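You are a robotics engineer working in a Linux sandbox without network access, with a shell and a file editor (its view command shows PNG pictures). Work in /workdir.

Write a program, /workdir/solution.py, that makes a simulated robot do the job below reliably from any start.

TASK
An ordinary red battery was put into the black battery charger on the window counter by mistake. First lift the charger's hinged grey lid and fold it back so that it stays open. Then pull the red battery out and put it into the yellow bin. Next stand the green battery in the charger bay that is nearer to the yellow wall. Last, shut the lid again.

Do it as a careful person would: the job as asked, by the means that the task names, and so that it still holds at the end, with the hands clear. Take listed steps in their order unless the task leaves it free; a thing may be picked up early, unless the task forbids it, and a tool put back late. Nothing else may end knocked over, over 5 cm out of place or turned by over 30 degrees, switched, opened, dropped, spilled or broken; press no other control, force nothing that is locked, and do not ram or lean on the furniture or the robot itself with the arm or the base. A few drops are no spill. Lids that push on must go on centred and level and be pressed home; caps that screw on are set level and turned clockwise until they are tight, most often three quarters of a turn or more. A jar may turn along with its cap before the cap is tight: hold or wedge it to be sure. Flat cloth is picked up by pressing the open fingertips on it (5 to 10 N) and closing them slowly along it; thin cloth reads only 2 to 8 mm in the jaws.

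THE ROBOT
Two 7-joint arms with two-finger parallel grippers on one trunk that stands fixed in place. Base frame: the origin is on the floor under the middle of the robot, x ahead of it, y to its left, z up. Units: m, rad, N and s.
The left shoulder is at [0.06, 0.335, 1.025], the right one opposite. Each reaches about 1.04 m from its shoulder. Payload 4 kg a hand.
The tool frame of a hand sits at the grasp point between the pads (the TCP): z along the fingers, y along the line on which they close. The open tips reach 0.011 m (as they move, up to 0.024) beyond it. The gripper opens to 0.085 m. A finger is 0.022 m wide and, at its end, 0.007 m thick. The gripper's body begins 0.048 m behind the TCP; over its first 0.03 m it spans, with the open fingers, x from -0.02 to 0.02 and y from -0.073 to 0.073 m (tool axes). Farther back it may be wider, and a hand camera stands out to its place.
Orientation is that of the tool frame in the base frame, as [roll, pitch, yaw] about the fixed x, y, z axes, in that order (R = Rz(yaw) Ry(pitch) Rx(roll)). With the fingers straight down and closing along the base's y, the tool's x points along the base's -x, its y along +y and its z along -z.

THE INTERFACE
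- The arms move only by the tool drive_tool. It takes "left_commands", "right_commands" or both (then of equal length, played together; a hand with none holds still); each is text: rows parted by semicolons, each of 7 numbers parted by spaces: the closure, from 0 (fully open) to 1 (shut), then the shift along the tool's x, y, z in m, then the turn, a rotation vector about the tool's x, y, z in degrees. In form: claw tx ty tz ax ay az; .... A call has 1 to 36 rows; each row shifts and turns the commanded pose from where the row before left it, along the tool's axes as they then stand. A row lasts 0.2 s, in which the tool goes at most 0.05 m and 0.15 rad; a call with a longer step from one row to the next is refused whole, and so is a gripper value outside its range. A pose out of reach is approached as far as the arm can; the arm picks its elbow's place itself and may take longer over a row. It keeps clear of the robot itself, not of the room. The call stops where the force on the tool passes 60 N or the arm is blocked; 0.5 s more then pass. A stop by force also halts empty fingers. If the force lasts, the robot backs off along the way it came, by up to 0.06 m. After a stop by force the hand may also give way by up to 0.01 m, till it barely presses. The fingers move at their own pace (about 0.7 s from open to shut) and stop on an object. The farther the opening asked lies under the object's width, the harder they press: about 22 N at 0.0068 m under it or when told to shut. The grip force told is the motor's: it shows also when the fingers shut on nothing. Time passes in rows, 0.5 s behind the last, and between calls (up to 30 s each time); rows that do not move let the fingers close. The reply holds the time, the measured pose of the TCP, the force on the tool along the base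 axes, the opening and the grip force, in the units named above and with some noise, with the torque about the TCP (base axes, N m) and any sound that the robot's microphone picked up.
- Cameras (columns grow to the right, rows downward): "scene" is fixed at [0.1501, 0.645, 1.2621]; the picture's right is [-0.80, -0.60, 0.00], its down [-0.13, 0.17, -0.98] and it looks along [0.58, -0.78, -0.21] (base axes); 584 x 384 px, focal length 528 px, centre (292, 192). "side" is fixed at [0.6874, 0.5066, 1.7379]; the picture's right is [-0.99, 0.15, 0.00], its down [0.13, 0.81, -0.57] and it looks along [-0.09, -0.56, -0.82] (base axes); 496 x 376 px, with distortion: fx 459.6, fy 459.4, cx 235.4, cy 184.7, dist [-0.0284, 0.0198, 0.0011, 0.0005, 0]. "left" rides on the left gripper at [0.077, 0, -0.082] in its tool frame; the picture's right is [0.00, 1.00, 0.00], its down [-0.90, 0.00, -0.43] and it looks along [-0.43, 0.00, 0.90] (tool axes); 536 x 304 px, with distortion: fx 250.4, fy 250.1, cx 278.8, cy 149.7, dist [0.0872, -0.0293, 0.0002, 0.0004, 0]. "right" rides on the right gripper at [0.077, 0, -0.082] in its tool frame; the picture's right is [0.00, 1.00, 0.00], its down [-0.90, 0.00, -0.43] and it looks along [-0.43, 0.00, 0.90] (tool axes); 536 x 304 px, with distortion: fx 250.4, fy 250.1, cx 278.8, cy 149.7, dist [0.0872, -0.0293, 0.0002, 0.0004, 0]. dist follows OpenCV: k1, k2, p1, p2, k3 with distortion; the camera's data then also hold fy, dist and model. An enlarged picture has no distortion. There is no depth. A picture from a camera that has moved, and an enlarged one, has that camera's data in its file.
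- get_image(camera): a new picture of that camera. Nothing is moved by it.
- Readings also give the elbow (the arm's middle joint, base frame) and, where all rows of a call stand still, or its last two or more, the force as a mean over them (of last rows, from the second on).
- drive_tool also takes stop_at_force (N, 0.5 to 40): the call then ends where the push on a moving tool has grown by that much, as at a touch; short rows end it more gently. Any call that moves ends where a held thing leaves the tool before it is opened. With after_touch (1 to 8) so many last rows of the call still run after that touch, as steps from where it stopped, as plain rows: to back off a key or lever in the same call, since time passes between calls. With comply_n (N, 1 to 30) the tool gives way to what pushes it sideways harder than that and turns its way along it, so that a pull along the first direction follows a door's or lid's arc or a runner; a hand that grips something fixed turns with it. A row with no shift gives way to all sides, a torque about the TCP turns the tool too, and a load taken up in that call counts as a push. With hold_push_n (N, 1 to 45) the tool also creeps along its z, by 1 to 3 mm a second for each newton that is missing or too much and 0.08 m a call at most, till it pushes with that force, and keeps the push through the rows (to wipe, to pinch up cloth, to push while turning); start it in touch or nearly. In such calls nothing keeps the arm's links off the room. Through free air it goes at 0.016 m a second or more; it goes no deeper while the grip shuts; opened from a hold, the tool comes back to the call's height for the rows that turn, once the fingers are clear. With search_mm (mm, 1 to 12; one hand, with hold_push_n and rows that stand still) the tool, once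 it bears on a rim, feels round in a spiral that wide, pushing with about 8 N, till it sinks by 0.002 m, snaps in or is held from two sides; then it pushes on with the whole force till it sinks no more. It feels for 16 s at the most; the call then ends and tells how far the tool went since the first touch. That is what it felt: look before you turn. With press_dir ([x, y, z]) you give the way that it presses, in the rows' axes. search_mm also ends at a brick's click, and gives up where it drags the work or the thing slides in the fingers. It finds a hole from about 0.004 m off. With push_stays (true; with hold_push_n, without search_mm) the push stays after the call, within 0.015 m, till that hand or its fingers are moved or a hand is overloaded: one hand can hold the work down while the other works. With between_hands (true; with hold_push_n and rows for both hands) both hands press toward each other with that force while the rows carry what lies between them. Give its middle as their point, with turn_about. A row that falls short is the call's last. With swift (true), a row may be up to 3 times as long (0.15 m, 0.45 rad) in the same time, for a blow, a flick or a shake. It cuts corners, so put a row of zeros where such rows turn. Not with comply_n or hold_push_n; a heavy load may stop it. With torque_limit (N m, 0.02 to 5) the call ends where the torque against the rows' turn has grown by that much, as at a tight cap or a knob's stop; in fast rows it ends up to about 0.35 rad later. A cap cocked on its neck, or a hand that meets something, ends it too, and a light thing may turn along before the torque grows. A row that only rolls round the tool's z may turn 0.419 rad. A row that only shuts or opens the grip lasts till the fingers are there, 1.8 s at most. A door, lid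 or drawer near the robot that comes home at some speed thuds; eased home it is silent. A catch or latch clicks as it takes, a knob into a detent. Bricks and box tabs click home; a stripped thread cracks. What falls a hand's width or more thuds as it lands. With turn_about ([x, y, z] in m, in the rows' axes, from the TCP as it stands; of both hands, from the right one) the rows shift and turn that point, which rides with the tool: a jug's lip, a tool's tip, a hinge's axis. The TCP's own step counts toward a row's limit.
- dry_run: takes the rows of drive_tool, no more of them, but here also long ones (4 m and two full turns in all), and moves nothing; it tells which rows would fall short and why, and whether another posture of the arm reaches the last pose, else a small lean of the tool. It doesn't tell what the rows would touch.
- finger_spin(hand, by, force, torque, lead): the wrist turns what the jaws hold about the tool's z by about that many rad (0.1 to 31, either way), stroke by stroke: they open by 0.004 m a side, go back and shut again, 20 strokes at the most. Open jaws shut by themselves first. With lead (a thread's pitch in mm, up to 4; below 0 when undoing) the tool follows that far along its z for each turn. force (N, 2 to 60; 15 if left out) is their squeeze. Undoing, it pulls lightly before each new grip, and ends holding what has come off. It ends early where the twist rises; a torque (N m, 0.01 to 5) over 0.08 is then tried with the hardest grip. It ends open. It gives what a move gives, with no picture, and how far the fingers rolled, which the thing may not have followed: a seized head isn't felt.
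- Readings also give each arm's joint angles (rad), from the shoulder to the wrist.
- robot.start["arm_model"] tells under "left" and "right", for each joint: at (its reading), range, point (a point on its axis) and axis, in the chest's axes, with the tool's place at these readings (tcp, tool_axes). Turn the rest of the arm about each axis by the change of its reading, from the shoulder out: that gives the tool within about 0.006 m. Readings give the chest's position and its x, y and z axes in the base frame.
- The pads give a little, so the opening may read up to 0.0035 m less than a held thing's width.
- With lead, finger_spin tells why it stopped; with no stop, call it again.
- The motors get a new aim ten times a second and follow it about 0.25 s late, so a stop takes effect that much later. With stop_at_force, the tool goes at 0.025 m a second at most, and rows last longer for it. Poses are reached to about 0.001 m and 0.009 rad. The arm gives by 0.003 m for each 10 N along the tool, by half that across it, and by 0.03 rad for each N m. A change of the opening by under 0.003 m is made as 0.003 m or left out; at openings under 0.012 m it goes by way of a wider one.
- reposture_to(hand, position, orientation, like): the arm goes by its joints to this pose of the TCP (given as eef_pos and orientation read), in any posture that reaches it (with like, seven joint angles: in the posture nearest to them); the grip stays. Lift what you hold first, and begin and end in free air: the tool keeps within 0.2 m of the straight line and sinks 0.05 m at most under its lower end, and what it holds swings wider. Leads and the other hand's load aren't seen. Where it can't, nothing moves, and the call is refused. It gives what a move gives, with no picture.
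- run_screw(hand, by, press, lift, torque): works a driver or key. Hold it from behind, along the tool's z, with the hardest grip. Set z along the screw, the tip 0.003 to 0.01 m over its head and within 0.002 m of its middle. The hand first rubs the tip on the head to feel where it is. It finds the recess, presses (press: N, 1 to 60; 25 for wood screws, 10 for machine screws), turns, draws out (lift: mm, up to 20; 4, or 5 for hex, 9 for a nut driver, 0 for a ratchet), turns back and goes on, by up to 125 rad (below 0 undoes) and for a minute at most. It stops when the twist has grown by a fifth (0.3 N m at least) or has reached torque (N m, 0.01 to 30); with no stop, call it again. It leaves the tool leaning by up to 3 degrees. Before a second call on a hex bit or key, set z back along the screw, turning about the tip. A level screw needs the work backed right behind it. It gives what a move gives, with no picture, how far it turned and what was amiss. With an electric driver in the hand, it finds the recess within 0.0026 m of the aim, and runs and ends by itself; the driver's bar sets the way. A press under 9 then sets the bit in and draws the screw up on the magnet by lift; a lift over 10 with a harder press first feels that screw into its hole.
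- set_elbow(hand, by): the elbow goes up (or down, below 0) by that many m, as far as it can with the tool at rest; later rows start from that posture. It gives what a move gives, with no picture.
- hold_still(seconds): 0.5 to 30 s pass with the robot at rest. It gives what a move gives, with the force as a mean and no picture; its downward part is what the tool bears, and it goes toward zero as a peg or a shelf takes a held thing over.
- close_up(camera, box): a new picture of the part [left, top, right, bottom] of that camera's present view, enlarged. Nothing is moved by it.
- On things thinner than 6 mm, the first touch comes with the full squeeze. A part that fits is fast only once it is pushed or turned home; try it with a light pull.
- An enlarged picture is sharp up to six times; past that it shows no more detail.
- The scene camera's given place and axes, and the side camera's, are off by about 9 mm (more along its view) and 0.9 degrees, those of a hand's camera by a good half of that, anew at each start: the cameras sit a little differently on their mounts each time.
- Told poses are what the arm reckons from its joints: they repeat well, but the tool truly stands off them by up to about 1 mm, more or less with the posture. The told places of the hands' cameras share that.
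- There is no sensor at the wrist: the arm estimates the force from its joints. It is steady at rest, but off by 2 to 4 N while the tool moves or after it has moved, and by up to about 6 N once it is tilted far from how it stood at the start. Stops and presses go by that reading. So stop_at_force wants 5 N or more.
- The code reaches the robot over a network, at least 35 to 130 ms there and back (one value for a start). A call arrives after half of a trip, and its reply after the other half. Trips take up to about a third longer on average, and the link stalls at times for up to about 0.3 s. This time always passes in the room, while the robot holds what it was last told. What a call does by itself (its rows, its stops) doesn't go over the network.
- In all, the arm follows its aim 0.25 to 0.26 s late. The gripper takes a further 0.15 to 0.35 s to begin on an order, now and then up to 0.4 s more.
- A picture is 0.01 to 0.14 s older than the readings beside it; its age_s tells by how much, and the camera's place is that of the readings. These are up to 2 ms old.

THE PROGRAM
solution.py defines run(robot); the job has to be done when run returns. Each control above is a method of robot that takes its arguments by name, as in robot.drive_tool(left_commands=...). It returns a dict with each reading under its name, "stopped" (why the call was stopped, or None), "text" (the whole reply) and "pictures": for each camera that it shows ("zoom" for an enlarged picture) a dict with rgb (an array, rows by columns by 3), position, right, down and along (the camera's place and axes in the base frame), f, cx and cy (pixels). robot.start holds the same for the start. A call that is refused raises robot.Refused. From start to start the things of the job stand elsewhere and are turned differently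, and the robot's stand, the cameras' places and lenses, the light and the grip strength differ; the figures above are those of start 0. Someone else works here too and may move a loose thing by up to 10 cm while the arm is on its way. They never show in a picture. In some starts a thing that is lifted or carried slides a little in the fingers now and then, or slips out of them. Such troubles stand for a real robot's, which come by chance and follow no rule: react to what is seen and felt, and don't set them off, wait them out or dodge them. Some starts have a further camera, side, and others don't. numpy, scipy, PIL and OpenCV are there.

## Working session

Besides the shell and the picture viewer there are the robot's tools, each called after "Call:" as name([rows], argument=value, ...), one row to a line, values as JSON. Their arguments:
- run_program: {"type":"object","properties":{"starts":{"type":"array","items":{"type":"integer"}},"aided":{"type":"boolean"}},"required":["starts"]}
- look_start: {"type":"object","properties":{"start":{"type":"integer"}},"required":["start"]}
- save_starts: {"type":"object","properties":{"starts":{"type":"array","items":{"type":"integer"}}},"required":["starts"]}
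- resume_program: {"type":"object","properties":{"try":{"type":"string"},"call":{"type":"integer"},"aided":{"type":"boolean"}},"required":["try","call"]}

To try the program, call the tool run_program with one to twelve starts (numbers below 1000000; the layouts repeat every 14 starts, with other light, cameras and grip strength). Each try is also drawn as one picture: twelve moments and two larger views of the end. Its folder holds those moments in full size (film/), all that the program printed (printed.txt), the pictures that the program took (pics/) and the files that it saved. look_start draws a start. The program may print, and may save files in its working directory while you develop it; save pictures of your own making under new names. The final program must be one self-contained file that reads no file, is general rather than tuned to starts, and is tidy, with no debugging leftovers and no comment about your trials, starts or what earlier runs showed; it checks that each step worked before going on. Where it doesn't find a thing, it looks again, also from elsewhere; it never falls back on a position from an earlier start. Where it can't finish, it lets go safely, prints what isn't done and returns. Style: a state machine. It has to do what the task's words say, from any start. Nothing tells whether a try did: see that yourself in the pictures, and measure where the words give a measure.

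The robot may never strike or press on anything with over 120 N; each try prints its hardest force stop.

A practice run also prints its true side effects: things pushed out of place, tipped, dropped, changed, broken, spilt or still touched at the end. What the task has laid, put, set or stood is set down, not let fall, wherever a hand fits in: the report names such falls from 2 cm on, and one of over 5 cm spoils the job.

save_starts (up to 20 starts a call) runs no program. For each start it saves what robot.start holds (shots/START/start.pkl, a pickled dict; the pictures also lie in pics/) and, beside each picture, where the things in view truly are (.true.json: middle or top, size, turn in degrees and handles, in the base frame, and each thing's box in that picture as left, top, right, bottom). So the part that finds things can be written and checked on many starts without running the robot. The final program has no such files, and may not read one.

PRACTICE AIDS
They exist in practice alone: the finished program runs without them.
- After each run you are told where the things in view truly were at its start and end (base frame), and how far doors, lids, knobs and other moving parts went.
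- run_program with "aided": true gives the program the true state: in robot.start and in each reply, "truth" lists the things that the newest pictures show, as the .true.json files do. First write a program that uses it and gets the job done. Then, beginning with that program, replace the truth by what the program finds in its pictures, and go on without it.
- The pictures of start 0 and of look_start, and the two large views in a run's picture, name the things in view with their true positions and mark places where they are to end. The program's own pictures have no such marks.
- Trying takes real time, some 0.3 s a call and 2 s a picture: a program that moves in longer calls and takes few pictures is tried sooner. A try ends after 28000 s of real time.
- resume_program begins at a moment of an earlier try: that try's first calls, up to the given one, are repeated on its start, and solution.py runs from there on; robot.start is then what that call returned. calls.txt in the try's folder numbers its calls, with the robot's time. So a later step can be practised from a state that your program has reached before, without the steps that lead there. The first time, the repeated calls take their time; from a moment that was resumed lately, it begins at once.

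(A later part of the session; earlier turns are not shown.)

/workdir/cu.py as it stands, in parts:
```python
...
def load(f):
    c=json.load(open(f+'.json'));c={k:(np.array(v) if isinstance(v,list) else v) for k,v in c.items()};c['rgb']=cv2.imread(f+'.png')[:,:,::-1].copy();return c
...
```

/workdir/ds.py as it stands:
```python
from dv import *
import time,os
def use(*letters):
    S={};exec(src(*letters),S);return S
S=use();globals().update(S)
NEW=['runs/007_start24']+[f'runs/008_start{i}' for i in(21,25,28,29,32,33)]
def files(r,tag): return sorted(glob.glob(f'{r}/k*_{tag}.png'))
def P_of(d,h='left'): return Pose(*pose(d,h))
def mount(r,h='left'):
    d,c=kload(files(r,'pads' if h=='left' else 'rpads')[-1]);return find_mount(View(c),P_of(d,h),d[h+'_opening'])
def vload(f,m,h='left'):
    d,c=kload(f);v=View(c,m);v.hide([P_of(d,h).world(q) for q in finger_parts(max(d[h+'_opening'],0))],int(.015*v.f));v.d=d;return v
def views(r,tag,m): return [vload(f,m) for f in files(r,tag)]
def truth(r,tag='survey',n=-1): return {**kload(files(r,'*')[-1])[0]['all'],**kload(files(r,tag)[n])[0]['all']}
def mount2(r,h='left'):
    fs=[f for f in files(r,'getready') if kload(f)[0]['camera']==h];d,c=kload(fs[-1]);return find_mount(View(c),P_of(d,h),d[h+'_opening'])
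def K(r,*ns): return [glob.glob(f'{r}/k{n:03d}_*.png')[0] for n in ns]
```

```bash
cd /workdir && cat src/b_view.py src/e_map.py
```

```text
# ---------------------------------------------------------------- pictures and outline fitting

class View:
    """An undistorted picture with its pinhole camera; free marks the pixels that show the room."""

    def __init__(self, picture, mount=np.zeros(6)):
        self.f, self.centre = picture["f"], np.array([picture["cx"], picture["cy"]])
        rgb = np.ascontiguousarray(picture["rgb"], dtype=np.uint8)
        self.free = np.ones(rgb.shape[:2], np.uint8)
        if picture.get("dist") is not None:
            cx, cy = self.centre
            lens = np.array([[self.f, 0, cx], [0, picture.get("fy", self.f), cy], [0, 0, 1]])
            plain = np.array([[self.f, 0, cx], [0, self.f, cy], [0, 0, 1]])
            maps = cv2.initUndistortRectifyMap(lens, np.array(picture["dist"], float), None, plain,
                                               rgb.shape[1::-1], cv2.CV_32FC1)
            rgb = cv2.remap(rgb, *maps, cv2.INTER_LINEAR, borderMode=cv2.BORDER_REPLICATE)
            self.free = cv2.remap(self.free, *maps, cv2.INTER_NEAREST)
        self.rgb = cv2.GaussianBlur(rgb.astype(np.float32), (0, 0), 0.7)
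        told = Rotation.from_matrix(np.array([picture[k] for k in ("right", "down", "along")]).T).as_matrix()
        self.told = np.array(picture["position"], float), told
        self.origin = self.told[0] + told @ mount[:3]
        self.axes = told @ Rotation.from_rotvec(mount[3:]).as_matrix()

    def depth(self, points):
        return (points - self.origin) @ self.axes[:, 2]

    def project(self, points):
        local = (points - self.origin) @ self.axes
        return self.centre + self.f * local[..., :2] / np.maximum(local[..., 2:], 0.005)

    def rays(self, pixels):
        plane = (np.asarray(pixels, float) - self.centre) / self.f
        return np.concatenate([plane, np.ones_like(plane[..., :1])], -1) @ self.axes.T

    def on_level(self, pixels, height):
        rays = self.rays(pixels)
        return self.origin + rays * (height - self.origin[2]) / np.minimum(rays[..., 2:], -1e-3)

    def cover(self, parts, grow=0):
        """The pixels that convex parts cover."""
        mask = np.zeros_like(self.free)
        for part in parts:
            pixels = np.clip(self.project(part), -2e4, 2e4)
            cv2.fillConvexPoly(mask, cv2.convexHull(np.round(pixels * 8).astype(np.int32)), 1, shift=3)
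        return spread(mask, grow)

    def hide(self, parts, grow=2):
        self.free = self.free & (1 - self.cover(parts, grow))


def spread(mask, pixels):
    """Grow a mask, or shrink it for a negative number of pixels."""
    if not int(pixels):
        return mask
    kernel = cv2.getStructuringElement(cv2.MORPH_ELLIPSE, (2 * abs(int(pixels)) + 1,) * 2)
    return (cv2.dilate if pixels > 0 else cv2.erode)(mask, kernel)


def sample(image, pixels, how=cv2.INTER_LINEAR):
    """Values of an image at rows by columns of pixels; zero outside it."""
    pixels = np.ascontiguousarray(pixels, dtype=np.float32)
    return np.concatenate([cv2.remap(image, pixels[row:row + 30000], None, how)
                           for row in range(0, len(pixels), 30000)])


# A convex piece of a model.  step tells how the picture changes on leaving its outline:
# 1 brighter, -1 darker, 0 anyhow.  hidden_by lists the other pieces that blot the outline out.
# With facing, the outline shows only from that side.
Piece = namedtuple("Piece", "points step hidden_by facing", defaults=(0, (), None))
Fit = namedtuple("Fit", "values support count")


def outline(view, pieces, spacing=5.0):
    """Marks along the visible outlines: the two corners of each, its share between them, normal, step."""
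    pixels = [view.project(piece.points) for piece in pieces]
    first = np.cumsum([0] + [len(p) for p in pixels])
    marks = []
    for piece, corners, offset in zip(pieces, pixels, first):
        if piece.facing is not None and piece.facing @ (view.origin - pieces[0].points.mean(0)) < 0:
            continue
        hull = cv2.convexHull(corners.astype(np.float32), returnPoints=False).ravel()
        after = np.roll(hull, -1)
        sides = corners[after] - corners[hull]
        lengths = np.maximum(np.linalg.norm(sides, axis=1), 1e-6)
        ends = np.cumsum(lengths)
        places = np.arange(spacing / 2, min(ends[-1], 2e4), spacing)
        if not len(places):
            continue
        side = np.searchsorted(ends, places)
        share = 1 - (ends[side] - places) / lengths[side]
        spots = corners[hull[side]] + share[:, None] * sides[side]
        normals = sides[side][:, ::-1] * [1, -1] / lengths[side, None]
        normals *= np.sign(((spots - corners.mean(0)) * normals).sum(1))[:, None]
        free = view.free & (1 - view.cover([pieces[k].points for k in piece.hidden_by]))
        probes = spots[:, None] + normals[:, None] * np.array([2.0, 4.0])[:, None]
        seen = sample(free, probes, cv2.INTER_NEAREST).all(1)
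        seen &= sample(view.free, (spots - 3 * normals)[:, None], cv2.INTER_NEAREST)[:, 0] > 0
        marks.append(np.column_stack([hull[side] + offset, after[side] + offset, share, normals,
                                      np.full(len(side), piece.step)])[seen])
    return np.vstack(marks) if marks else np.zeros((0, 6))


def mark_pixels(view, pieces, marks):
    pixels = view.project(np.vstack([piece.points for piece in pieces]))
    share = marks[:, 2:3]
    return pixels[marks[:, 0].astype(int)] * (1 - share) + pixels[marks[:, 1].astype(int)] * share


def find_edges(view, spots, normals, steps, reach):
    """How far along each normal the nearest clear edge lies, and its strength."""
    offsets = np.arange(-np.ceil(reach) - 2, np.ceil(reach) + 3)
    line = spots[:, None] + normals[:, None] * offsets[:, None]
    along = normals[:, None, ::-1] * [1, -1]
    profile = sum(sample(view.rgb, line + k * along) for k in (-1.5, 0, 1.5)) / 3
    change = (profile[:, 2:] - profile[:, :-2]) / (2 * np.sqrt(profile.mean((1, 2), keepdims=True) + 8))
    strength = np.where(steps[:, None] == 0, np.sqrt((change ** 2).mean(2)),
                        np.maximum(change.mean(2) * steps[:, None], 0))
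    free = sample(view.free, line, cv2.INTER_NEAREST) > 0
    peak = strength[:, 1:-1]
    usable = (peak >= strength[:, :-2]) & (peak >= strength[:, 2:]) & free[:, :-4] & free[:, 4:]
    score = usable * peak * np.exp(-(offsets[2:-2] / reach) ** 2)
    rows, best = np.arange(len(spots)), score.argmax(1)
    before, top, behind = (strength[rows, best + k] for k in range(3))
    fine = np.clip(0.5 * (before - behind) / np.minimum(before - 2 * top + behind, -1e-6), -0.5, 0.5)
    return offsets[best + 2] + fine, top * usable[rows, best]


def fit_outline(views, model, guess, doubt, reaches, start=None):
    """Move a model's values till its outlines lie on the pictures' edges.

    model(values) gives the pieces; doubt is how far each value may be from the guess;
    reaches are the search distances in metres, round by round.  The support is the share
    of the outline that ends up on an edge.
    """
    guess, doubt = np.array(guess, float), np.array(doubt, float)
    values = guess if start is None else np.array(start, float)
    support, count = 0.0, 0
    for reach in reaches:
        pieces, found = model(values), []
        for view in views:
            marks = outline(view, pieces)
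            if len(marks):
                scale = view.f / max(view.depth(pieces[0].points).mean(), 0.03)
                spots, normals = mark_pixels(view, pieces, marks), marks[:, 3:5]
                shift, strength = find_edges(view, spots, normals, marks[:, 5], max(reach * scale, 2.0))
                found.append((view, marks, spots + shift[:, None] * normals, strength,
                              max(reach * scale / 4, 0.5), max(0.0005 * scale, 1.5)))
        if not found:
            return Fit(values, 0.0, 0)
        strength = np.concatenate([item[3] for item in found])
        slack, near = (np.concatenate([np.full(len(item[3]), item[k]) for item in found]) for k in (4, 5))
        weight = np.clip((strength - 0.1) / 0.6, 0, 1)

        def misses(trial):
            moved = model(trial)
            return np.concatenate([((mark_pixels(view, moved, marks) - edge) * marks[:, 3:5]).sum(1)
                                   for view, marks, edge, *_ in found])

        miss = misses(values)
        slope = np.array([(misses(values + 0.01 * step) - miss) / 0.01 for step in np.diag(doubt)]).T
        move = np.zeros(len(values))
        for _ in range(8):
            trust = 0.1 * weight / (slack ** 2 + (miss + slope @ move) ** 2)
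            move = -np.linalg.solve(slope.T * trust @ slope + np.eye(len(values)),
                                    slope.T * trust @ miss + (values - guess) / doubt)
        values = values + move * doubt
        support = float(np.mean((np.abs(misses(values)) < near) & (strength > 0.25)))
        count = len(strength)
    return Fit(values, support, count)




# ---------------------------------------------------------------- what stands in the way

def edge_points(view, others, level):
    """Points on the outlines of all things in a picture, by matching it against other pictures."""
    heights = level + np.arange(-0.03, 0.23, 0.005)
    grey = np.sqrt(view.rgb.mean(2))
    slopes = [np.int16(cv2.Sobel(grey, cv2.CV_32F, *order, scale=12.5)) for order in ((1, 0), (0, 1))]
    pixels = np.argwhere(cv2.Canny(*slopes, 5, 7.5, L2gradient=True) * spread(view.free, -4))[::2, ::-1]
    pixels = pixels[np.abs(view.on_level(pixels, level)[:, :2] - (0.85, 0.0)).max(1) < 0.8]
    if not len(pixels):
        return np.zeros((0, 3))
    patches = pixels[:, None] + grid(*[np.linspace(-3, 3, 5)] * 2)
    own = sample(grey, patches)
    own -= own.mean(1, keepdims=True)
    rays = view.rays(patches)
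    match, seen = np.zeros((2, len(others), len(heights), len(pixels)))
    for scores, shown, other in zip(match, seen, others):
        other_grey = np.sqrt(other.rgb.mean(2))
        u, v, w = np.float32(np.moveaxis(rays / rays[..., 2:] @ other.axes, -1, 0)).copy()
        x, y, z = ((view.origin - other.origin) @ other.axes).tolist()
        for k, drop in enumerate((heights - view.origin[2]).tolist()):
            scale = other.f / np.maximum(z + drop * w, 0.01)
            there = np.dstack([(x + drop * u) * scale + float(other.centre[0]),
                               (y + drop * v) * scale + float(other.centre[1])])
            theirs = sample(other_grey, there)
            theirs -= theirs.mean(1, keepdims=True)
            shown[k] = sample(other.free, there[:, ::4], cv2.INTER_NEAREST).all(1)
            scores[k] = shown[k] * 2 * (own * theirs).sum(1) / ((own ** 2).sum(1) + (theirs ** 2).sum(1) + 0.1)
    flat = np.abs(heights - level).argmin()
    shadow = np.sort(match[:, flat] + 1 - seen[:, flat], 0)[1:].mean(0)
    match = np.sort(match, 0)[1:].mean(0)
    best = match.argmax(0)
    rival = np.where(np.abs(heights[:, None] - heights[best]) > 0.03, match, 0).max(0)
    sure = (match.max(0) > np.maximum(rival + 0.1, shadow + 0.04).clip(0.7)) & (flat + 1 < best) & (best < len(heights) - 1)
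    return view.on_level(pixels[sure], heights[best[sure], None])


def point_cloud(views, level):
    """The outline points that at least three pictures agree on, without stray specks."""
    clouds = [edge_points(view, sorted(views, key=lambda other: np.linalg.norm(other.origin - view.origin))[1:5], level)
              for view in views]
    points = np.vstack(clouds)
    votes = sum(np.isfinite(cKDTree(cloud).query(points, distance_upper_bound=0.007)[0]) for cloud in clouds)
    points = points[votes >= 3]
    return points[cKDTree(points).query_ball_point(points, 0.015, return_length=True) >= 14]


class Room:
    """A height map of the counter, from rough outline points and from solids that are known exactly."""
    CELL, CORNER, SHAPE = 0.004, np.array([0.2, -0.9]), (260, 450)
    MARGINS = np.array([0, 1, 2, 3, 4, 6, 8])
    GRAZING = 25.0      # the least cost of a hand that may touch something

    def __init__(self, level, points, solids):
        self.level = level
        rough, self.solid = np.zeros((2, *self.SHAPE), np.float32)
        np.maximum.at(rough, self.cells(points), points[:, 2] + 0.002 + 0.05 * (points[:, 2] - level))
        rough = cv2.morphologyEx(rough, cv2.MORPH_CLOSE, cv2.getStructuringElement(cv2.MORPH_ELLIPSE, (7, 7)))
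        for solid in sorted(solids, key=lambda solid: solid[:, 2].max()):
            cv2.fillConvexPoly(self.solid, cv2.convexHull(np.int32(self.cells(solid)[::-1]).T.copy()), solid[:, 2].max())
        self.heights = np.dstack([spread(np.maximum(rough, self.solid), margin) for margin in self.MARGINS])

    def cells(self, points):
        cells = np.clip(np.floor((points[:, :2] - self.CORNER) / self.CELL), 0, np.array(self.SHAPE) - 1)
        return tuple(cells.astype(int).T)

    def gap(self, points):
        """How near points come to anything that stands on the counter, up to 0.036 m."""
        above = np.maximum((points[:, 2:] - self.heights[self.cells(points)]).min(0), 0)
        return min(np.hypot(above, self.MARGINS * self.CELL).min(), 0.036)

    def risk(self, points):
        """The cost of a hand at these points: nothing in the open, without limit in touch.

        Shadows and cords pass for things in the rough map, so a little overlap with that is a last resort.
        """
        cells, heights = self.cells(points), points[:, 2]
        overlap = np.clip(self.heights[(*cells, 0)] + 0.004 - heights, 0, 0.04).sum()
        if overlap > 2 or (heights < np.maximum(self.solid[cells] + 0.004, self.level + 0.002)).any():
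            return np.inf
        low = heights < self.level + 0.055
        gaps = np.array([max(self.gap(part), 0.004) for part in (points[low], points[~low]) if len(part)])
        return float((0.03 / gaps - 0.03 / 0.036).sum() + (self.GRAZING + 30 * overlap) * (overlap > 0))

    def is_open(self, points):
        """Whether there is enough room round these points for a fast move."""
        return points[:, 2].min() > self.level + 0.06 and self.gap(points) >= 0.03

    def free_places(self, places, count):
        """Those of the places that lie farthest from everything."""
        clearance = self.CELL * cv2.distanceTransform(np.uint8(self.heights[..., 0] == 0), cv2.DIST_L2, 5)
        score = np.minimum(clearance[self.cells(places)], 0.07) - 0.1 * np.linalg.norm(places - places.mean(0), axis=1)
        return peaks(places, np.where(clearance[self.cells(places)] > 0.04, score, -np.inf), count, 0.07)

    def in_sight(self, eye, target, clear_from):
        distances = np.arange(clear_from, distance(eye, target), 0.004)[:, None]
        return self.gap(target + distances * unit(eye - target)) > 0.01


# ---------------------------------------------------------------- ways to hold a battery (tool frame)

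GRIP_POINT = np.array([0.0, 0.0, 0.019])
OPEN_ACROSS, OPEN_ENDWISE = 0.038, 0.062


def hold_across(tilt):
    """The battery by its middle; it stands upright when the fingers are tilted so."""
    return Battery(GRIP_POINT, Z @ aim(tilt))


def hold_high(tilt, free=BAY_DEPTH + 0.004):
    """The same by its upper part, which leaves so much of it free under the fingertips."""
    axis = Z @ aim(tilt)
    lowest = np.array([-PAD_SIDE * np.sign(tilt), 0, tip_reach(2 * RADIUS)])
    return Battery(GRIP_POINT + axis * ((lowest - GRIP_POINT) @ axis + LENGTH / 2 - free), axis)


# Holds with their costs: those that reach into a bay, and the others.
HIGH_HOLDS = [(abs(tilt - 45) / 20, hold_high(tilt)) for tilt in range(35, 66, 5)]
OTHER_HOLDS = ([(cost, hold_high(tilt, free)) for cost, free in ((0.5, 0.026), (1.0, 0.033)) for tilt in range(-30, 31, 5)]
               + [(1.0, hold_across(tilt)) for tilt in range(-180, 180, 15)]
               + [(1.5, Battery(GRIP_POINT + aside * X, side * Y)) for side in (-1, 1) for aside in (-0.006, 0, 0.006)])


def opening_for(hold):
    return OPEN_ENDWISE if abs(hold.axis[1]) > 0.7 else OPEN_ACROSS


def poses_for(hold, battery, step=10):
    """Tool poses all round a battery at which the hand has it in the given hold."""
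    aligned = np.column_stack([*square_to(battery.axis), battery.axis]) @ np.array([*square_to(hold.axis), hold.axis])
    turned = (turn(battery.axis, spin) @ aligned for spin in range(0, 360, step))
    return [Pose(battery.centre - axes @ hold.centre, axes) for axes in turned]


def resting_poses(place):
    """A battery on the counter at this place: upright, or lying with its foot away from the robot."""
    return [Battery(place + LENGTH / 2 * Z, Z)] + [Battery(place + RADIUS * Z, turn(Z, heading) @ -X)
                                                   for heading in range(-90, 91, 45)]


# ---------------------------------------------------------------- ways to work the lid with shut fingers

def lifting_path(charger, axes):
    """In under the tab, up along the lid's arc with the upper corner of the fingertips, and back."""
    corner, back = np.array([PAD_SIDE, 0, tip_reach(0)]), -0.05 * axes[:, 2]

    def under(angle, gap=0.0):
        return Pose(charger.lid_pose(angle).world(np.array([-0.102, 0, -0.007 - gap])) - axes @ corner, axes)

    start = max(charger.lid - 3, 0)
    entry, arc = under(start, 0.012), [under(angle) for angle in np.linspace(start, LID_OPEN - 1, 20)]
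    return [entry.shifted(back), entry, *arc, arc[-1].shifted(back)]


def shutting_path(charger, axes):
    """Over the tab, then down along the lid's arc with the underside of the fingers; the last step presses it home."""
    corner = np.array([-PAD_SIDE, 0, tip_reach(0)])

    def over(angle):
        lid = charger.lid_pose(angle)
        overhang = 0.025 * max(axes[:, 2], lid.axes[:, 0], key=lambda direction: direction[2])
        return Pose(lid.world(np.array([-0.1125, 0, 0])) + overhang - axes @ corner, axes)

    arc = [over(angle) for angle in np.linspace(max(charger.lid - 2, 6), 6, 20)]
    return [over(charger.lid).shifted(0.015 * Z), *arc, over(-3)]
```

```bash
cd /workdir && cat src/c_models.py; cat rec.py devrun.py build.sh x_drop.py s2.sh ed.py
```

```text
# ---------------------------------------------------------------- the hand's own shape (tool frame)

FULL_OPENING = 0.085
PAD_SIDE, PAD_LENGTH = 0.011, 0.0375


def tip_reach(opening):
    """How far the fingertips stand out beyond the TCP; they swing on links."""
    return np.sqrt(0.057 ** 2 - (opening / 2 - 0.0055) ** 2) - 0.0327


def finger_parts(opening):
    tip, inner = tip_reach(opening), opening / 2
    parts = []
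    for side in (-1, 1):
        def block(half, ys, zs):
            return box((-half, half), side * np.array(ys), zs)
        parts += [
            block(PAD_SIDE, (inner, inner + 0.007), (tip - PAD_LENGTH, tip)),
            np.vstack([block(0.0075, (inner + 0.006, inner + 0.013), (tip - 0.01, tip - 0.007)),
                       block(0.0075, (inner + 0.006, inner + 0.017), (tip - 0.045, tip - 0.014))]),
            np.vstack([block(0.0135, (inner + 0.001, inner + 0.014), (tip - 0.053, tip - 0.039)),
                       block(0.0135, (inner + 0.025, inner + 0.044), (tip - 0.068, tip - 0.054))]),
            np.vstack([block(0.0195, (inner + 0.001, inner + 0.014), (tip - 0.053, tip - 0.041)),
                       block(0.0195, (0.006, 0.02), (-0.085, -0.073))]),
            np.vstack([block(0.0135, (inner + 0.028, inner + 0.044), (tip - 0.068, tip - 0.054)),
                       block(0.0135, (0.03, 0.066), (-0.09, -0.075))])]
    return parts


BODY_PARTS = [box((-0.02, 0.02), (-0.04, 0.04), (-0.08, -0.048)),
              box((-0.055, -0.03), (-0.022, 0.022), (-0.117, -0.08)),
              box((0.03, 0.094), (-0.015, 0.015), (-0.115, -0.08)),
              box((0.0, 0.08), (-0.05, 0.05), (-0.158, -0.137))]
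WRIST_RINGS = rings(np.zeros(3), Z, [(z, 0.038 if z > -0.13 else 0.047) for z in np.arange(-0.08, -0.36, -0.008)])


@functools.lru_cache(maxsize=None)
def hand_points(opening):
    """Points all over the hand and the wrist."""
    shares = np.linspace(0, 1, 15)[:, None, None, None]
    points = np.vstack([(part[:, None] * shares + part * (1 - shares)).reshape(-1, 3)
                        for part in finger_parts(opening) + BODY_PARTS])
    pads = np.vstack([part for part in finger_parts(opening)[::5]])
    return np.vstack([pads, points[np.unique(np.round(points / 0.007), axis=0, return_index=True)[1]], WRIST_RINGS])


def finger_back(opening, side):
    """The dark plate that carries a pad."""
    tip, inner = tip_reach(opening), opening / 2
    return np.vstack([box((-0.0073, 0.0073), side * (inner + np.array([0.007, out])), (tip - 0.05, tip - short))
                      for out, short in ((0.009, 0.005), (0.0135, 0.014))])


def pad_faces(opening):
    """The light side faces of the two pads."""
    tip = tip_reach(opening)
    return [box((0.0116, 0.0116), side * (opening / 2 + np.array([0.00106, 0.00605])), (tip - 0.0371, tip - 0.0034))
            for side in (-1, 1)]


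# ---------------------------------------------------------------- the things of the job

COUNTER_HEIGHT = 0.88     # as built; the survey corrects it if the charger clearly stands higher or lower

# The charger's frame lies on the counter under its middle, x toward its back; the lid's lies on the hinge.
BASE = box((-0.0581, 0.0592), (-0.069, 0.069), (0.004, 0.0348), 0.0045)
BACK = box((0.0444, 0.0605), (-0.0698, 0.0698), (0.033, 0.089), 0.0043)
PLATE = box((-0.0955, 0.0003), (-0.0696, 0.0696), (-0.0072, 0.0006), 0.0038)
TAB = box((-0.1135, -0.092), (-0.0252, 0.0252), (-0.007, 0.0004), 0.0036)
HINGE = np.array([0.055, 0.0, 0.097])
BAY, BAY_DEPTH = np.array([-0.01, 0.03, 0.035]), 0.022
LID_OPEN = 100.0

BIN_HALF, BIN_HEIGHT, BIN_FLOOR = np.array([0.069, 0.099]), 0.09, 0.004

RADIUS, LENGTH = 0.013, 0.05
SLEEVE = (-0.0212, 0.0104)  # the coloured stretch, from the battery's middle toward its top


class Charger(namedtuple("Charger", "place yaw lid")):
    @property
    def pose(self):
        return Pose(self.place, turn(Z, self.yaw))

    @property
    def is_open(self):
        return self.lid > LID_OPEN - 12

    @property
    def is_shut(self):
        return self.lid < 4

    def lid_pose(self, angle):
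        return Pose(self.pose.world(HINGE), self.pose.axes @ turn(Y, angle))

    def bay(self, side):
        """The middle of a bay's floor; side is 1 for the left bay and -1 for the right."""
        return self.pose.world(BAY * [1, side, 1])

    def pieces(self):
        lid = self.lid_pose(self.lid)
        return [Piece(self.pose.world(BASE), 1, (1, 2, 3)), Piece(self.pose.world(BACK), 1, (0, 2, 3)),
                Piece(lid.world(PLATE), 0, (3,) if self.lid < 20 else (0, 1, 3)), Piece(lid.world(TAB), 0, (2,))]

    def points(self):
        return np.vstack([piece.points for piece in self.pieces()])

    def seat(self, side):
        """A battery as it stands in a bay."""
        return Battery(self.bay(side) + LENGTH / 2 * Z, Z)

    def bay_of(self, battery):
        """The side of the bay that a battery stands in, else None."""
        return next((side for side in (-1, 1) if battery and battery.axis[2] > 0.9
                     and distance(battery.centre, self.seat(side).centre) < 0.008), None)

    def solids(self, bay_height):
        """Its parts, with a block of the given height for each bay."""
        block = box((-0.019, 0.019), (-0.019, 0.019), (0, bay_height))
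        return [piece.points for piece in self.pieces()] + [self.pose.world(BAY * [1, side, 1] + block) for side in (-1, 1)]


class Bin(namedtuple("Bin", "place yaw")):
    @property
    def pose(self):
        return Pose(self.place, turn(Z, self.yaw))

    def points(self):
        return self.pose.world(box(*(BIN_HALF[:, None] * [-1, 1]), (0, BIN_HEIGHT)))

    def walls(self):
        (x, y), heights = BIN_HALF, (0, BIN_HEIGHT)
        return [self.pose.world(side * box(xs, ys, heights) * [1, 1, side]) for side in (-1, 1)
                for xs, ys in (((x - 0.002, x), (-y, y)), ((-x, x), (y - 0.002, y)))]

    def holds(self, point):
        local = self.pose.local(point)
        return bool((np.abs(local[:2]) < BIN_HALF).all() and local[2] < BIN_HEIGHT - RADIUS)


class Battery(namedtuple("Battery", "centre axis")):
    """The axis runs from the foot to the top."""

    @property
    def foot(self):
        return self.centre - self.axis * LENGTH / 2

    def section(self, *levels):
        return rings(self.centre, self.axis, levels)

    def points(self):
        return self.section((-LENGTH / 2, RADIUS), (0, RADIUS), (LENGTH / 2, RADIUS))

    def pieces(self):
        """The outlines of the whole, of the sleeve and of the end, as seen from above and from below."""
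        top, foot = [(0.0208, 0.0132), (0.0229, 0.0124)], [(-0.0248, 0.0126), (-0.023, 0.0132)]
        low, high = ([(along, 0.0132)] for along in SLEEVE)
        return ([Piece(self.section(*levels), facing=self.axis) for levels in (top + low, top + high, top[1:])]
                + [Piece(self.section(*levels), facing=-self.axis) for levels in (foot + top, foot + high, foot + low)])

    def into(self, pose):
        return Battery(pose.local(self.centre), self.axis @ pose.axes)

    def out_of(self, pose):
        return Battery(pose.world(self.centre), pose.axes @ self.axis)


# ---- dev recorder
import pickle as _pk
def log(*a):
    with open('log.txt','a') as f: print(*a,file=f)
np.set_printoptions(precision=4,suppress=True,linewidth=220)
class Rec:
    def __init__(s,robot):
        s.r=robot;s.start=robot.start;s.Refused=robot.Refused;s.n=0;s.T={};s.last=robot.start;s.tag='x';s.extra={};s.upd(robot.start)
    def upd(s,r):
        for t in r.get('truth',[]): s.T[t['name']]=t
    def __getattr__(s,name):
        def call(**kw):
            r=getattr(s.r,name)(**kw);s.upd(r)
            if name in('get_image','close_up'):
                s.n+=1;pc=dict(list(r['pictures'].values())[0]);im=pc.pop('rgb');f=f'k{s.n:03d}_{s.tag}'
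                d={k:v for k,v in s.last.items() if k not in('pictures','truth','arm_model','text')};d.update(pic=pc,all=dict(s.T),camera=kw['camera'],seen=[t['name'] for t in r.get('truth',[])],**s.extra)
                cv2.imwrite(f+'.png',im[:,:,::-1]);_pk.dump(d,open(f+'.pkl','wb'))
            elif name=='dry_run': log('   dry',repr(r['text'][:400]))
            else:
                s.last=r;h='right' if 'right_commands' in kw else 'left'
                extra=[l[:200] for l in r['text'].split('\n') if not l.startswith(('left','right','chest','clock'))]
                R=Rotation.from_euler('xyz',r[h+'_orientation']).as_matrix()
                log(f"{r['clock']} {s.tag} {h[0]} {np.array(r[h+'_eef_pos'])} t{angle_between(R[:,2],-Z):.0f} h{heading_of(R[:,2]):.0f} F{r[h+'_force']} o{r[h+'_opening']} g{r[h+'_gripper_force']} q{np.round(r[h+'_joint angles'],1)} e{np.round(r[h+'_elbow'],2)} {name if name!='drive_tool' else ''}",{k:v for k,v in kw.items() if 'commands' not in k} or '',extra or '')
            return r
        return call

# ---- dev harness: tags, truth comparisons
def _wrap(cls,name,after):
    f=getattr(cls,name)
    def g(self,*a,**k):
        try: r=f(self,*a,**k)
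        except Trouble as e: log('!!',name,e);raise
        try: after(self,r,*a)
        except Exception as e: log('devlog',name,repr(e))
        return r
    setattr(cls,name,g)
_N={'red':'battery','green':'rechargeable battery'}
def _T(j,n): return np.array(j.robot.T[n]['centre'])
def _mm(v): return np.round(np.array(v)*1000,1)
def _ch(j,r,*a):
    if j.robot.T: log('   charger',_mm(j.charger.place-_T(j,'battery charger')+[0,0,.044]),round(j.charger.yaw,1),'lid',round(j.charger.lid,1),j.robot.T['battery charger lid']['now'])
    else: log('   charger',j.charger.place,round(j.charger.yaw,1),'lid',round(j.charger.lid,1))
def _bat(j,r,c): log('   battery',c,r and (r.centre,r.axis.round(2)),(_mm(r.centre-_T(j,_N[c])),j.robot.T[_N[c]]['tilt']) if r and j.robot.T else '')
def _hold(j,r):
    b=j.left.load.out_of(j.left.pose);log('   held: foot-bay',_mm(b.foot-j.charger.bay(j.wall_side)),np.degrees(b.axis[:2]).round(1),'hold',_mm(j.left.load.centre),(_mm(b.centre-_T(j,_N[j.held])),j.robot.T[_N[j.held]]['tilt']) if j.robot.T else '')
_wrap(Job,'watch_charger',_ch);_wrap(Job,'recheck_charger',_ch);_wrap(Job,'look_into_bays',_bat);_wrap(Job,'search',_bat);_wrap(Job,'measure_hold',_hold)
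_wrap(Job,'watch_bin',lambda j,r:log('   bin',j.bin.place,round(j.bin.yaw,1),'moved',_mm(r),_mm(j.bin.place-_T(j,'parts bin'))[:2] if j.robot.T else ''))
_wrap(Job,'survey',lambda j,r:(log('   spots',{k:np.round(v,3).tolist() for k,v in j.spots.items()},'decoys',len(j.decoys),'wall',j.wall_side,'level',j.level),_pk.dump((tuple(j.charger),tuple(j.bin),j.clutter.astype('f4')),open(f'map{j.visits[State.SURVEY]}.pkl','wb'))))
_wrap(Job,'take',lambda j,r,c,b,g:log('   grasp cost',[round(x.cost,2) for x in g[:3]],len(g)))
_wrap(Arm,'drive',lambda a,r,way,*_:log('      err',_mm(a.pose.place-way[-1].place),np.degrees(Rotation.from_matrix(a.pose.axes@way[-1].axes.T).as_rotvec()).round(1)))
def _support(name):
    f=globals()[name]
    def g(*a,**k):
        r=f(*a,**k);_S.append(f'{name[4:7]}{r[1]:.2f}');return r
    globals()[name]=g
_S=[];_support('fit_charger');_support('fit_battery')
_log0=log
def log(*a):
    if _S: _log0('      sup',' '.join(_S));_S.clear()
    _log0(*a)
def _state(name):
    f=getattr(Job,name)
    def g(self):
        self.robot.tag=name.replace('_','');log('==',name)
        try: return f(self)
        except Trouble as e: log('!!',name,e);raise
    setattr(Job,name,g)
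for _s in State:
    if _s is not State.END: _state(_s.name.lower())
def run(robot):
    Job(Rec(robot)).run()
#!/bin/bash
# build.sh            -> clean solution.py ; build.sh dev [extra.py] -> with recorder
cd /workdir
if [ "$1" = dev ]; then cat src/*.py rec.py devrun.py $2 > solution.py; else cat src/*.py > solution.py; fi
python3 -m pyflakes solution.py 2>/dev/null; python3 -c "import solution"

# ---- dev: induced drops
MOST_VISITS=25
_rng=np.random.default_rng(int(abs(sum(np.ravel(__import__('time').time()%1000))*1000)))
_left={'red':3,'green':3};_J=[]
_cmd=Arm.commands
_drive=Arm.drive
def _dropping(self,way,step=0.035,**o):
    j=_J[0]
    if self.load is not None and not o and _left[j.held] and j.robot.tag in('binred','standgreen','takered','takegreen'):
        poses=[self.pose]
        for g in way: poses+=between(poses[-1],g,step)
        poses=poses[1:];b=self.load
        ok=[k for k,p in enumerate(poses) if not j.bin.holds(b.out_of(p).centre*[1,1,0]+j.level*Z) and b.out_of(p).centre[2]>.93]
        if ok and len(poses)<28 and _rng.random()<(len(ok)/30 if j.robot.tag.startswith('take') else .8):
            k=max(_rng.choice(ok)-1,0);_left[j.held]-=1
            rows=_cmd(self,poses+[poses[-1]]*8)['left_commands'].split('; ')
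            for i in range(k,k+3): rows[i]='0.3 '+rows[i].split(' ',1)[1]
            log('!! INDUCED DROP',j.held,'near',b.out_of(poses[k]).centre)
            self.reading=self.robot.drive_tool(left_commands='; '.join(rows));self.miss=np.zeros(3)
            check(not self.has_lost_load,'the battery slipped out of the fingers');return
    return _drive(self,way,step,**o)
Arm.drive=_dropping
def run(robot):
    _J.append(Job(Rec(robot)));_J[0].run()
#!/bin/bash
# compact story of a run with line numbers
grep -nE "^(== (drag|set_as|give)|!!|   (battery|grasp))|stopped in.*(60|block)" $1/log.txt | grep -v "battery .* None" | sed -E 's/ q\[[^]]*\]//; s/ e\[[^]]*\]//; s/np.float64//g; s/array//g; s/[()]//g; s/  +/ /g; s/ \{.*\} / /' | awk -F: '{k=$0; sub(/^[0-9]+:!! [a-z_]+ /,"",k); if(k!=p) print; p=k}' | cut -c1-${W:-110} | head -${N:-70}
def sub(p,*pairs):
    p='/workdir/src/'+p;s=open(p).read()
    for a,b in pairs:
        assert s.count(a)==1,(p,a,s.count(a));s=s.replace(a,b)
    open(p,'w').write(s)
def cut(p,a,b,new=''):
    p='/workdir/src/'+p;s=open(p).read();i=s.index(a);k=s.index(b,i) if b else len(s);open(p,'w').write(s[:i]+new+s[k:])
```

```bash
cd /workdir && cat t46.py t40.py t26.py t45.py; ls runs 2>/dev/null | tail -30; ls
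```

```text
import re,sys,numpy as np
for r in sys.argv[1:]:
    R=[]
    for l in open(r+'/log.txt'):
        m=re.match(r'[\d.]+ (\w+) l .* q\[([^]]*)\] e\[([^]]*)\]',l)
        if m: R.append([*map(float,m[2].split()),*map(float,m[3].split())])
    R=np.array(R);i=R[:,8].argmax();t=open(r+'/log.txt').read()
    print(r[5:],len(R),'elbow max y',R[i,7:],'min y',R[:,8].min(),'min z',R[:,9].min(),'flipped %.2f'%(R[:,1]<0).mean(),'|q1|>2.8 %.2f'%(abs(R[:,0])>2.8).mean(),'short',t.count('fall short'),'repost',t.count('reposture_to'),'elb',t.count('set_elbow'))
from t27 import *
def groups(r,tag):
    out=[]
    for f in files(r,tag):
        n=int(os.path.basename(f)[1:4])
        if out and n==last+1 and len(out[-1])<18: out[-1].append(f)
        else: out.append([f])
        last=n
    return out
def job2(r,k):
    fs=groups(r,'survey')[k-1];m=mount2(r);j=Job(Fake);j.views=[vload(f,m) for f in fs]
    c,b,cl=pickle.load(open(f'{r}/map{k}.pkl','rb'));j.charger=Charger(*c);j.bin=Bin(*b);j.wall_side=1;j.back_wall=find_back_wall(j.views,j.charger)
    for v in j.views: v.hide([j.charger.points(),j.bin.points()])
    j.clutter=cl;j.left.reading=dict(Fake.start);j.fs=fs;return j
if __name__=='__main__':
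    ims=[];r='runs/015_start42';print([len(g) for g in groups(r,'survey')])
    for k,c,a in((3,[.6614,.1197],[.27,-.96]),(4,[.646,.0941],[.26,-.96]),(11,[.7402,.1757],[-.99,.15]),(12,[.7154,.1909],[-.99,.15]),(17,[.7917,.1831],[.83,.55]),(19,[.6669,.1297],[-1,0])):
        report(job2(r,k),Battery(np.array([*c,.893]),unit(np.array([*a,0]))),ims)
    tile(ims,3)
from ds import *
G='rechargeable battery'
for r,ns,spot in(('runs/010_start21',(27,28),[0.792,0.294,0.895]),('runs/010_start21',(27,),[0.792,0.294,0.895]),('runs/010_start24',(27,28,29),[0.732,0.222,0.895])):
    m=mount2(r);vs=[vload(f,m) for f in K(r,*ns)];t=time.time();b=find_battery(vs,'green',np.array(spot),.88);print(b and ((b.centre-vs[0].d['all'][G]['centre'])*1000,b.axis),round(time.time()-t,1))
for r in NEW:
   m=mount(r)
   for tag,ins,n,c in(('survey','standing',G,'green'),('lostred','lyingred','battery','red'),('lostgreen','lyinggreen',G,'green')):
    if not files(r,ins): continue
    T=truth(r,ins);tc=np.array(T[n]['centre']);t=time.time();sp=colour_spots(views(r,tag,m),c,.88,WORK_AREA,8);t=time.time()-t
    k=int(np.argmin([distance(s,tc) for s in sp]));vs=views(r,ins,m)[1::2]
    out=[]
    for sub in (vs,vs[:1],vs[1:2]):
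        b=find_battery(sub,c,sp[k],.88);out.append(b and (((b.centre-tc)*1000).round(1),b.axis.round(2)))
    print(r[-2:],tag,len(sp),k,((sp[k]-tc)*1000).round(),round(t,1),T[n]['tilt'],*out)
from ds import *
rows={0:[],1:[]}
for r in sorted(glob.glob('runs/009_*')+glob.glob('runs/010_*')+glob.glob('runs/012_*')+glob.glob('runs/015_*')):
    m=mount2(r)
    for f in (files(r,'binred')+files(r,'takered'))[:60]:
        d=pickle.load(open(f[:-3]+'pkl','rb'))
        if d['left_opening']<.08 and 'takered' in f or d['left_opening']<.08: continue
        T=d['all'];t=T['parts bin'];tub=Bin(np.array([*t['centre'][:2],.88]),t['yaw']+90);v=vload(f,m)
        if np.linalg.norm(v.project(tub.place+.03*Z)/v.free.shape[::-1]-.5)>.25: continue
        mouth=v.cover([tub.pose.world(box(*((BIN_HALF-.004)[:,None]*[-1,1]),(BIN_HEIGHT,BIN_HEIGHT)))])*v.free
        if mouth.sum()<5000: continue
        h,s,b=shades(v);med=np.median(h[mouth>0]);k=(v.depth(tub.place)/v.f)**2*1e5
        ar=[spread(np.uint8((wrap(h-med)<-dd)&(wrap(h-med)>-70)&(s>.5))*mouth,-1).sum()*k for dd in(10,14,18,22,26)]
        rows[int(tub.holds(np.array(T['battery']['centre'])) and 'battery' in d['seen'])].append((f[5:8]+f[14:21],med,*ar,shows_inside(v,'red',tub)))
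for k in rows:
    A=np.array([x[1:] for x in rows[k]],float);print(k,len(A));print(np.percentile(A,[0,10,25,50,90,100],axis=0).round(1))
print([(x[0],np.round(x[2:7]).tolist()) for x in rows[1] if not x[-1]][:14])
006_start7
006_start8
006_start9
007_start24
008_start21
008_start25
008_start28
008_start29
008_start32
008_start33
009_start4
010_start0
010_start21
010_start24
010_start25
011_start4
012_start25
012_start34
012_start35
012_start36
012_start37
012_start38
012_start39
012_start40
013_start4
014_start4
015_start42
015_start43
015_start46
015_start52
ba.py
build.sh
cases.pkl
clouds.pkl
cu.py
devlib.py
devrun.py
ds.py
dv.py
e1.py
e2.py
e3.py
e4.py
e5.py
e6.py
e7.py
ed.py
exp.py
exp2.py
held.pkl
kin.py
lg.sh
m0.pkl
m1.pkl
m2.pkl
maps.pkl
mk.py
mont.py
o0.txt
o1.txt
pics
rec.py
res.pkl
runs
s2.sh
shots
sm.sh
solution.py
src
src_bak_010
src_bak_014
start0
summ.py
sw0.pkl
sw1.pkl
t1.py
t10.py
t11.py
t12.py
t13.py
t14.py
t15.py
t16.py
t2.py
t20.py
t21.py
t22.py
t23.py
t24.py
t25.py
t26.py
t27.py
t28.py
t29.py
t3.py
t30.py
t31.py
t32.py
t33.py
t34.py
t35.py
t36.py
t37.py
t38.py
t39.py
t4.py
t40.py
t41.py
t42.py
t43.py
t44.py
t45.py
t46.py
t5.py
t6.py
t7.py
t8.py
t9.py
t_ba.py
t_ba2.py
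t_pad.py
v
x_drag.py
x_drop.py
x_settle.py
```

```bash
cd /workdir && python3 - <<'E'
import pickle,json,glob
s=pickle.load(open('shots/0/start.pkl','rb'))
for j in s['arm_model']['left']['joints'] if 'joints' in s['arm_model']['left'] else s['arm_model']['left']: print(j)
print(s['arm_model']['left'].keys() if hasattr(s['arm_model']['left'],'keys') else '')
for k in range(14):
    fs=glob.glob(f'shots/{k}/**/*.true.json',recursive=True);T={}
    for f in fs:
        d=json.load(open(f))
        for t in (d if isinstance(d,list) else d.get('things',d.get('truth',[]))): T[t['name']]=t
    print(k,{n:T[n].get('centre') for n in('battery charger','parts bin') if n in T})
print(list(T))
E
```

```text
at
range
point
axis
slides
tcp
tool_axes
dict_keys(['at', 'range', 'point', 'axis', 'slides', 'tcp', 'tool_axes'])
0 {'parts bin': [0.627, -0.043, 0.925]}
1 {'parts bin': [0.579, -0.016, 0.925]}
2 {'parts bin': [0.596, 0.037, 0.925]}
3 {'parts bin': [0.583, -0.138, 0.925]}
4 {'parts bin': [0.584, -0.139, 0.925]}
5 {'parts bin': [0.579, -0.128, 0.925]}
6 {'parts bin': [0.574, -0.067, 0.925]}
7 {'parts bin': [0.591, -0.081, 0.925]}
8 {'parts bin': [0.562, -0.138, 0.925]}
9 {'parts bin': [0.578, -0.082, 0.925]}
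10 {'parts bin': [0.611, -0.112, 0.925]}
11 {'parts bin': [0.588, -0.179, 0.925]}
12 {'parts bin': [0.57, -0.168, 0.925]}
13 {'parts bin': [0.571, -0.025, 0.925]}
['battery charger lid', 'battery', 'parts bin', 'rechargeable battery', 'battery charger first bay', 'light bulb', 'hard disk']
```

```bash
cd /workdir && cat ds.py t27.py | head -70; python3 - <<'E'
import pickle,json,glob
s=pickle.load(open('shots/0/start.pkl','rb'))
print(s['arm_model']['left']['range'])
E
python3 t46.py runs/009_* runs/010_* runs/012_* runs/015_*
```

```text
from dv import *
import time,os
def use(*letters):
    S={};exec(src(*letters),S);return S
S=use();globals().update(S)
NEW=['runs/007_start24']+[f'runs/008_start{i}' for i in(21,25,28,29,32,33)]
def files(r,tag): return sorted(glob.glob(f'{r}/k*_{tag}.png'))
def P_of(d,h='left'): return Pose(*pose(d,h))
def mount(r,h='left'):
    d,c=kload(files(r,'pads' if h=='left' else 'rpads')[-1]);return find_mount(View(c),P_of(d,h),d[h+'_opening'])
def vload(f,m,h='left'):
    d,c=kload(f);v=View(c,m);v.hide([P_of(d,h).world(q) for q in finger_parts(max(d[h+'_opening'],0))],int(.015*v.f));v.d=d;return v
def views(r,tag,m): return [vload(f,m) for f in files(r,tag)]
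def truth(r,tag='survey',n=-1): return {**kload(files(r,'*')[-1])[0]['all'],**kload(files(r,tag)[n])[0]['all']}
def mount2(r,h='left'):
    fs=[f for f in files(r,'getready') if kload(f)[0]['camera']==h];d,c=kload(fs[-1]);return find_mount(View(c),P_of(d,h),d[h+'_opening'])
def K(r,*ns): return [glob.glob(f'{r}/k{n:03d}_*.png')[0] for n in ns]
from ds import *
from t15 import Fake,th,G
def job(r,nsurvey=-1):
    fs=files(r,'survey');fs=[fs[i:i+12] for i in range(0,len(fs),12)][nsurvey];m=mount2(r)
    j=Job(Fake);j.views=[vload(f,m) for f in fs];n=len(files(r,'survey'))//12
    c,b,_=pickle.load(open(f'{r}/map{(nsurvey%n)+1}.pkl','rb'));j.charger=Charger(*c);j.bin=Bin(*b);j.wall_side=1;j.back_wall=find_back_wall(j.views,j.charger)
    j.map_clutter(j.charger,j.bin);j.left.reading=dict(Fake.start);j.charger=j.charger._replace(lid=100.);return j
def plot(room,pts,centre,half=.2,sc=6):
    h=room.heights[...,0];im=cv2.applyColorMap(np.uint8(np.clip((h-.88)/.2,0,1)*255),cv2.COLORMAP_TURBO);im[h==0]=255
    im=cv2.resize(im,None,fx=sc,fy=sc,interpolation=cv2.INTER_NEAREST)
    for P,col in pts:
        for x,y in (P[:,:2]-room.CORNER)/room.CELL*sc: cv2.circle(im,(int(y),int(x)),1,col,-1)
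    a,b=((centre[:2]-half-room.CORNER)/room.CELL*sc).astype(int),((centre[:2]+half-room.CORNER)/room.CELL*sc).astype(int)
    return im[a[0]:b[0],a[1]:b[1]][::-1,::-1]
def report(j,b,ims=None):
    room=j.room_round(b);t=time.time()
    g=j.left.grasps(room,b,HIGH_HOLDS);o=j.left.grasps(room,b,OTHER_HOLDS);a=sorted(g+o,key=lambda x:x.cost)
    print(' wall',round(j.back_wall-j.charger.place[0],3),len(g),len(o),[(round(float(x.cost),1),th(x.pose.axes),opening_for(x.hold)) for x in g[:1]+o[:2]],round(time.time()-t,1),end='')
    if ims is not None: ims.append(plot(room,[(b.points(),(0,160,0))]+[(x.pose.world(hand_points(opening_for(x.hold))),(255,0,255)) for x in a[:1]],b.centre,.14))
    if a:
        j.left.reading=dict(Fake.start,left_opening=opening_for(a[0].hold));w=list(j.left.ways(room,a[0].pose.shifted(HOVER)));print(' ways',len(w),end='')
    print()
if __name__=='__main__':
    ims=[]
    report(job('runs/012_start39'),Battery(np.array([.994,.271,.893]),Y),ims)
    report(job('runs/012_start35'),Battery(np.array([.7577,.1601,.893]),np.array([.43,-.9,0])),ims)
    report(job('runs/012_start35',2),Battery(np.array([0.8414, 0.3303, 0.905]),Z),ims)
    tile(ims,3)
[[-3.05433, 3.05433], [-2.19911, 2.19911], [-3.05433, 3.05433], [0.03491, 2.53073], [-3.05433, 3.05433], [-2.04204, 2.04204], [-3.05433, 3.05433]]
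009_start4 73 elbow max y [0.16 0.63 1.3 ] min y 0.14 min z 1.24 flipped 0.12 |q1|>2.8 0.00 short 0 repost 1 elb 0
010_start0 251 elbow max y [0.24 0.7  1.13] min y 0.03 min z 1.13 flipped 0.27 |q1|>2.8 0.00 short 0 repost 9 elb 0
010_start21 142 elbow max y [0.22 0.7  1.15] min y 0.14 min z 1.15 flipped 0.13 |q1|>2.8 0.00 short 0 repost 3 elb 0
010_start24 175 elbow max y [0.28 0.66 1.17] min y 0.15 min z 1.17 flipped 0.15 |q1|>2.8 0.00 short 0 repost 4 elb 0
010_start25 247 elbow max y [0.1  0.68 1.26] min y 0.0 min z 1.15 flipped 0.26 |q1|>2.8 0.00 short 0 repost 9 elb 0
012_start25 88 elbow max y [0.19 0.63 1.29] min y 0.1 min z 1.19 flipped 0.16 |q1|>2.8 0.00 short 0 repost 2 elb 0
012_start34 63 elbow max y [0.28 0.56 1.31] min y 0.1 min z 1.23 flipped 0.13 |q1|>2.8 0.00 short 0 repost 1 elb 0
012_start35 220 elbow max y [0.25 0.69 1.14] min y 0.1 min z 1.05 flipped 0.25 |q1|>2.8 0.00 short 0 repost 9 elb 1
012_start36 63 elbow max y [0.23 0.68 1.19] min y 0.16 min z 1.19 flipped 0.11 |q1|>2.8 0.00 short 0 repost 1 elb 0
012_start37 86 elbow max y [0.27 0.64 1.23] min y 0.16 min z 1.22 flipped 0.16 |q1|>2.8 0.00 short 0 repost 2 elb 0
012_start38 87 elbow max y [0.28 0.61 1.24] min y 0.12 min z 1.18 flipped 0.15 |q1|>2.8 0.00 short 0 repost 2 elb 0
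012_start39 210 elbow max y [0.01 0.64 1.3 ] min y 0.0 min z 1.15 flipped 0.24 |q1|>2.8 0.00 short 0 repost 9 elb 0
012_start40 118 elbow max y [0.05 0.49 1.41] min y 0.04 min z 1.17 flipped 0.23 |q1|>2.8 0.00 short 0 repost 4 elb 0
015_start42 843 elbow max y [0.1  0.68 1.26] min y -0.08 min z 1.06 flipped 0.39 |q1|>2.8 0.02 short 6 repost 18 elb 4
015_start43 660 elbow max y [0.19 0.68 1.22] min y -0.09 min z 1.0 flipped 0.31 |q1|>2.8 0.03 short 21 repost 20 elb 1
015_start46 1068 elbow max y [0.12 0.74 1.11] min y -0.03 min z 1.07 flipped 0.40 |q1|>2.8 0.00 short 88 repost 70 elb 3
015_start52 610 elbow max y [0.2  0.63 1.29] min y -0.08 min z 1.1 flipped 0.50 |q1|>2.8 0.07 short 15 repost 13 elb 2
```

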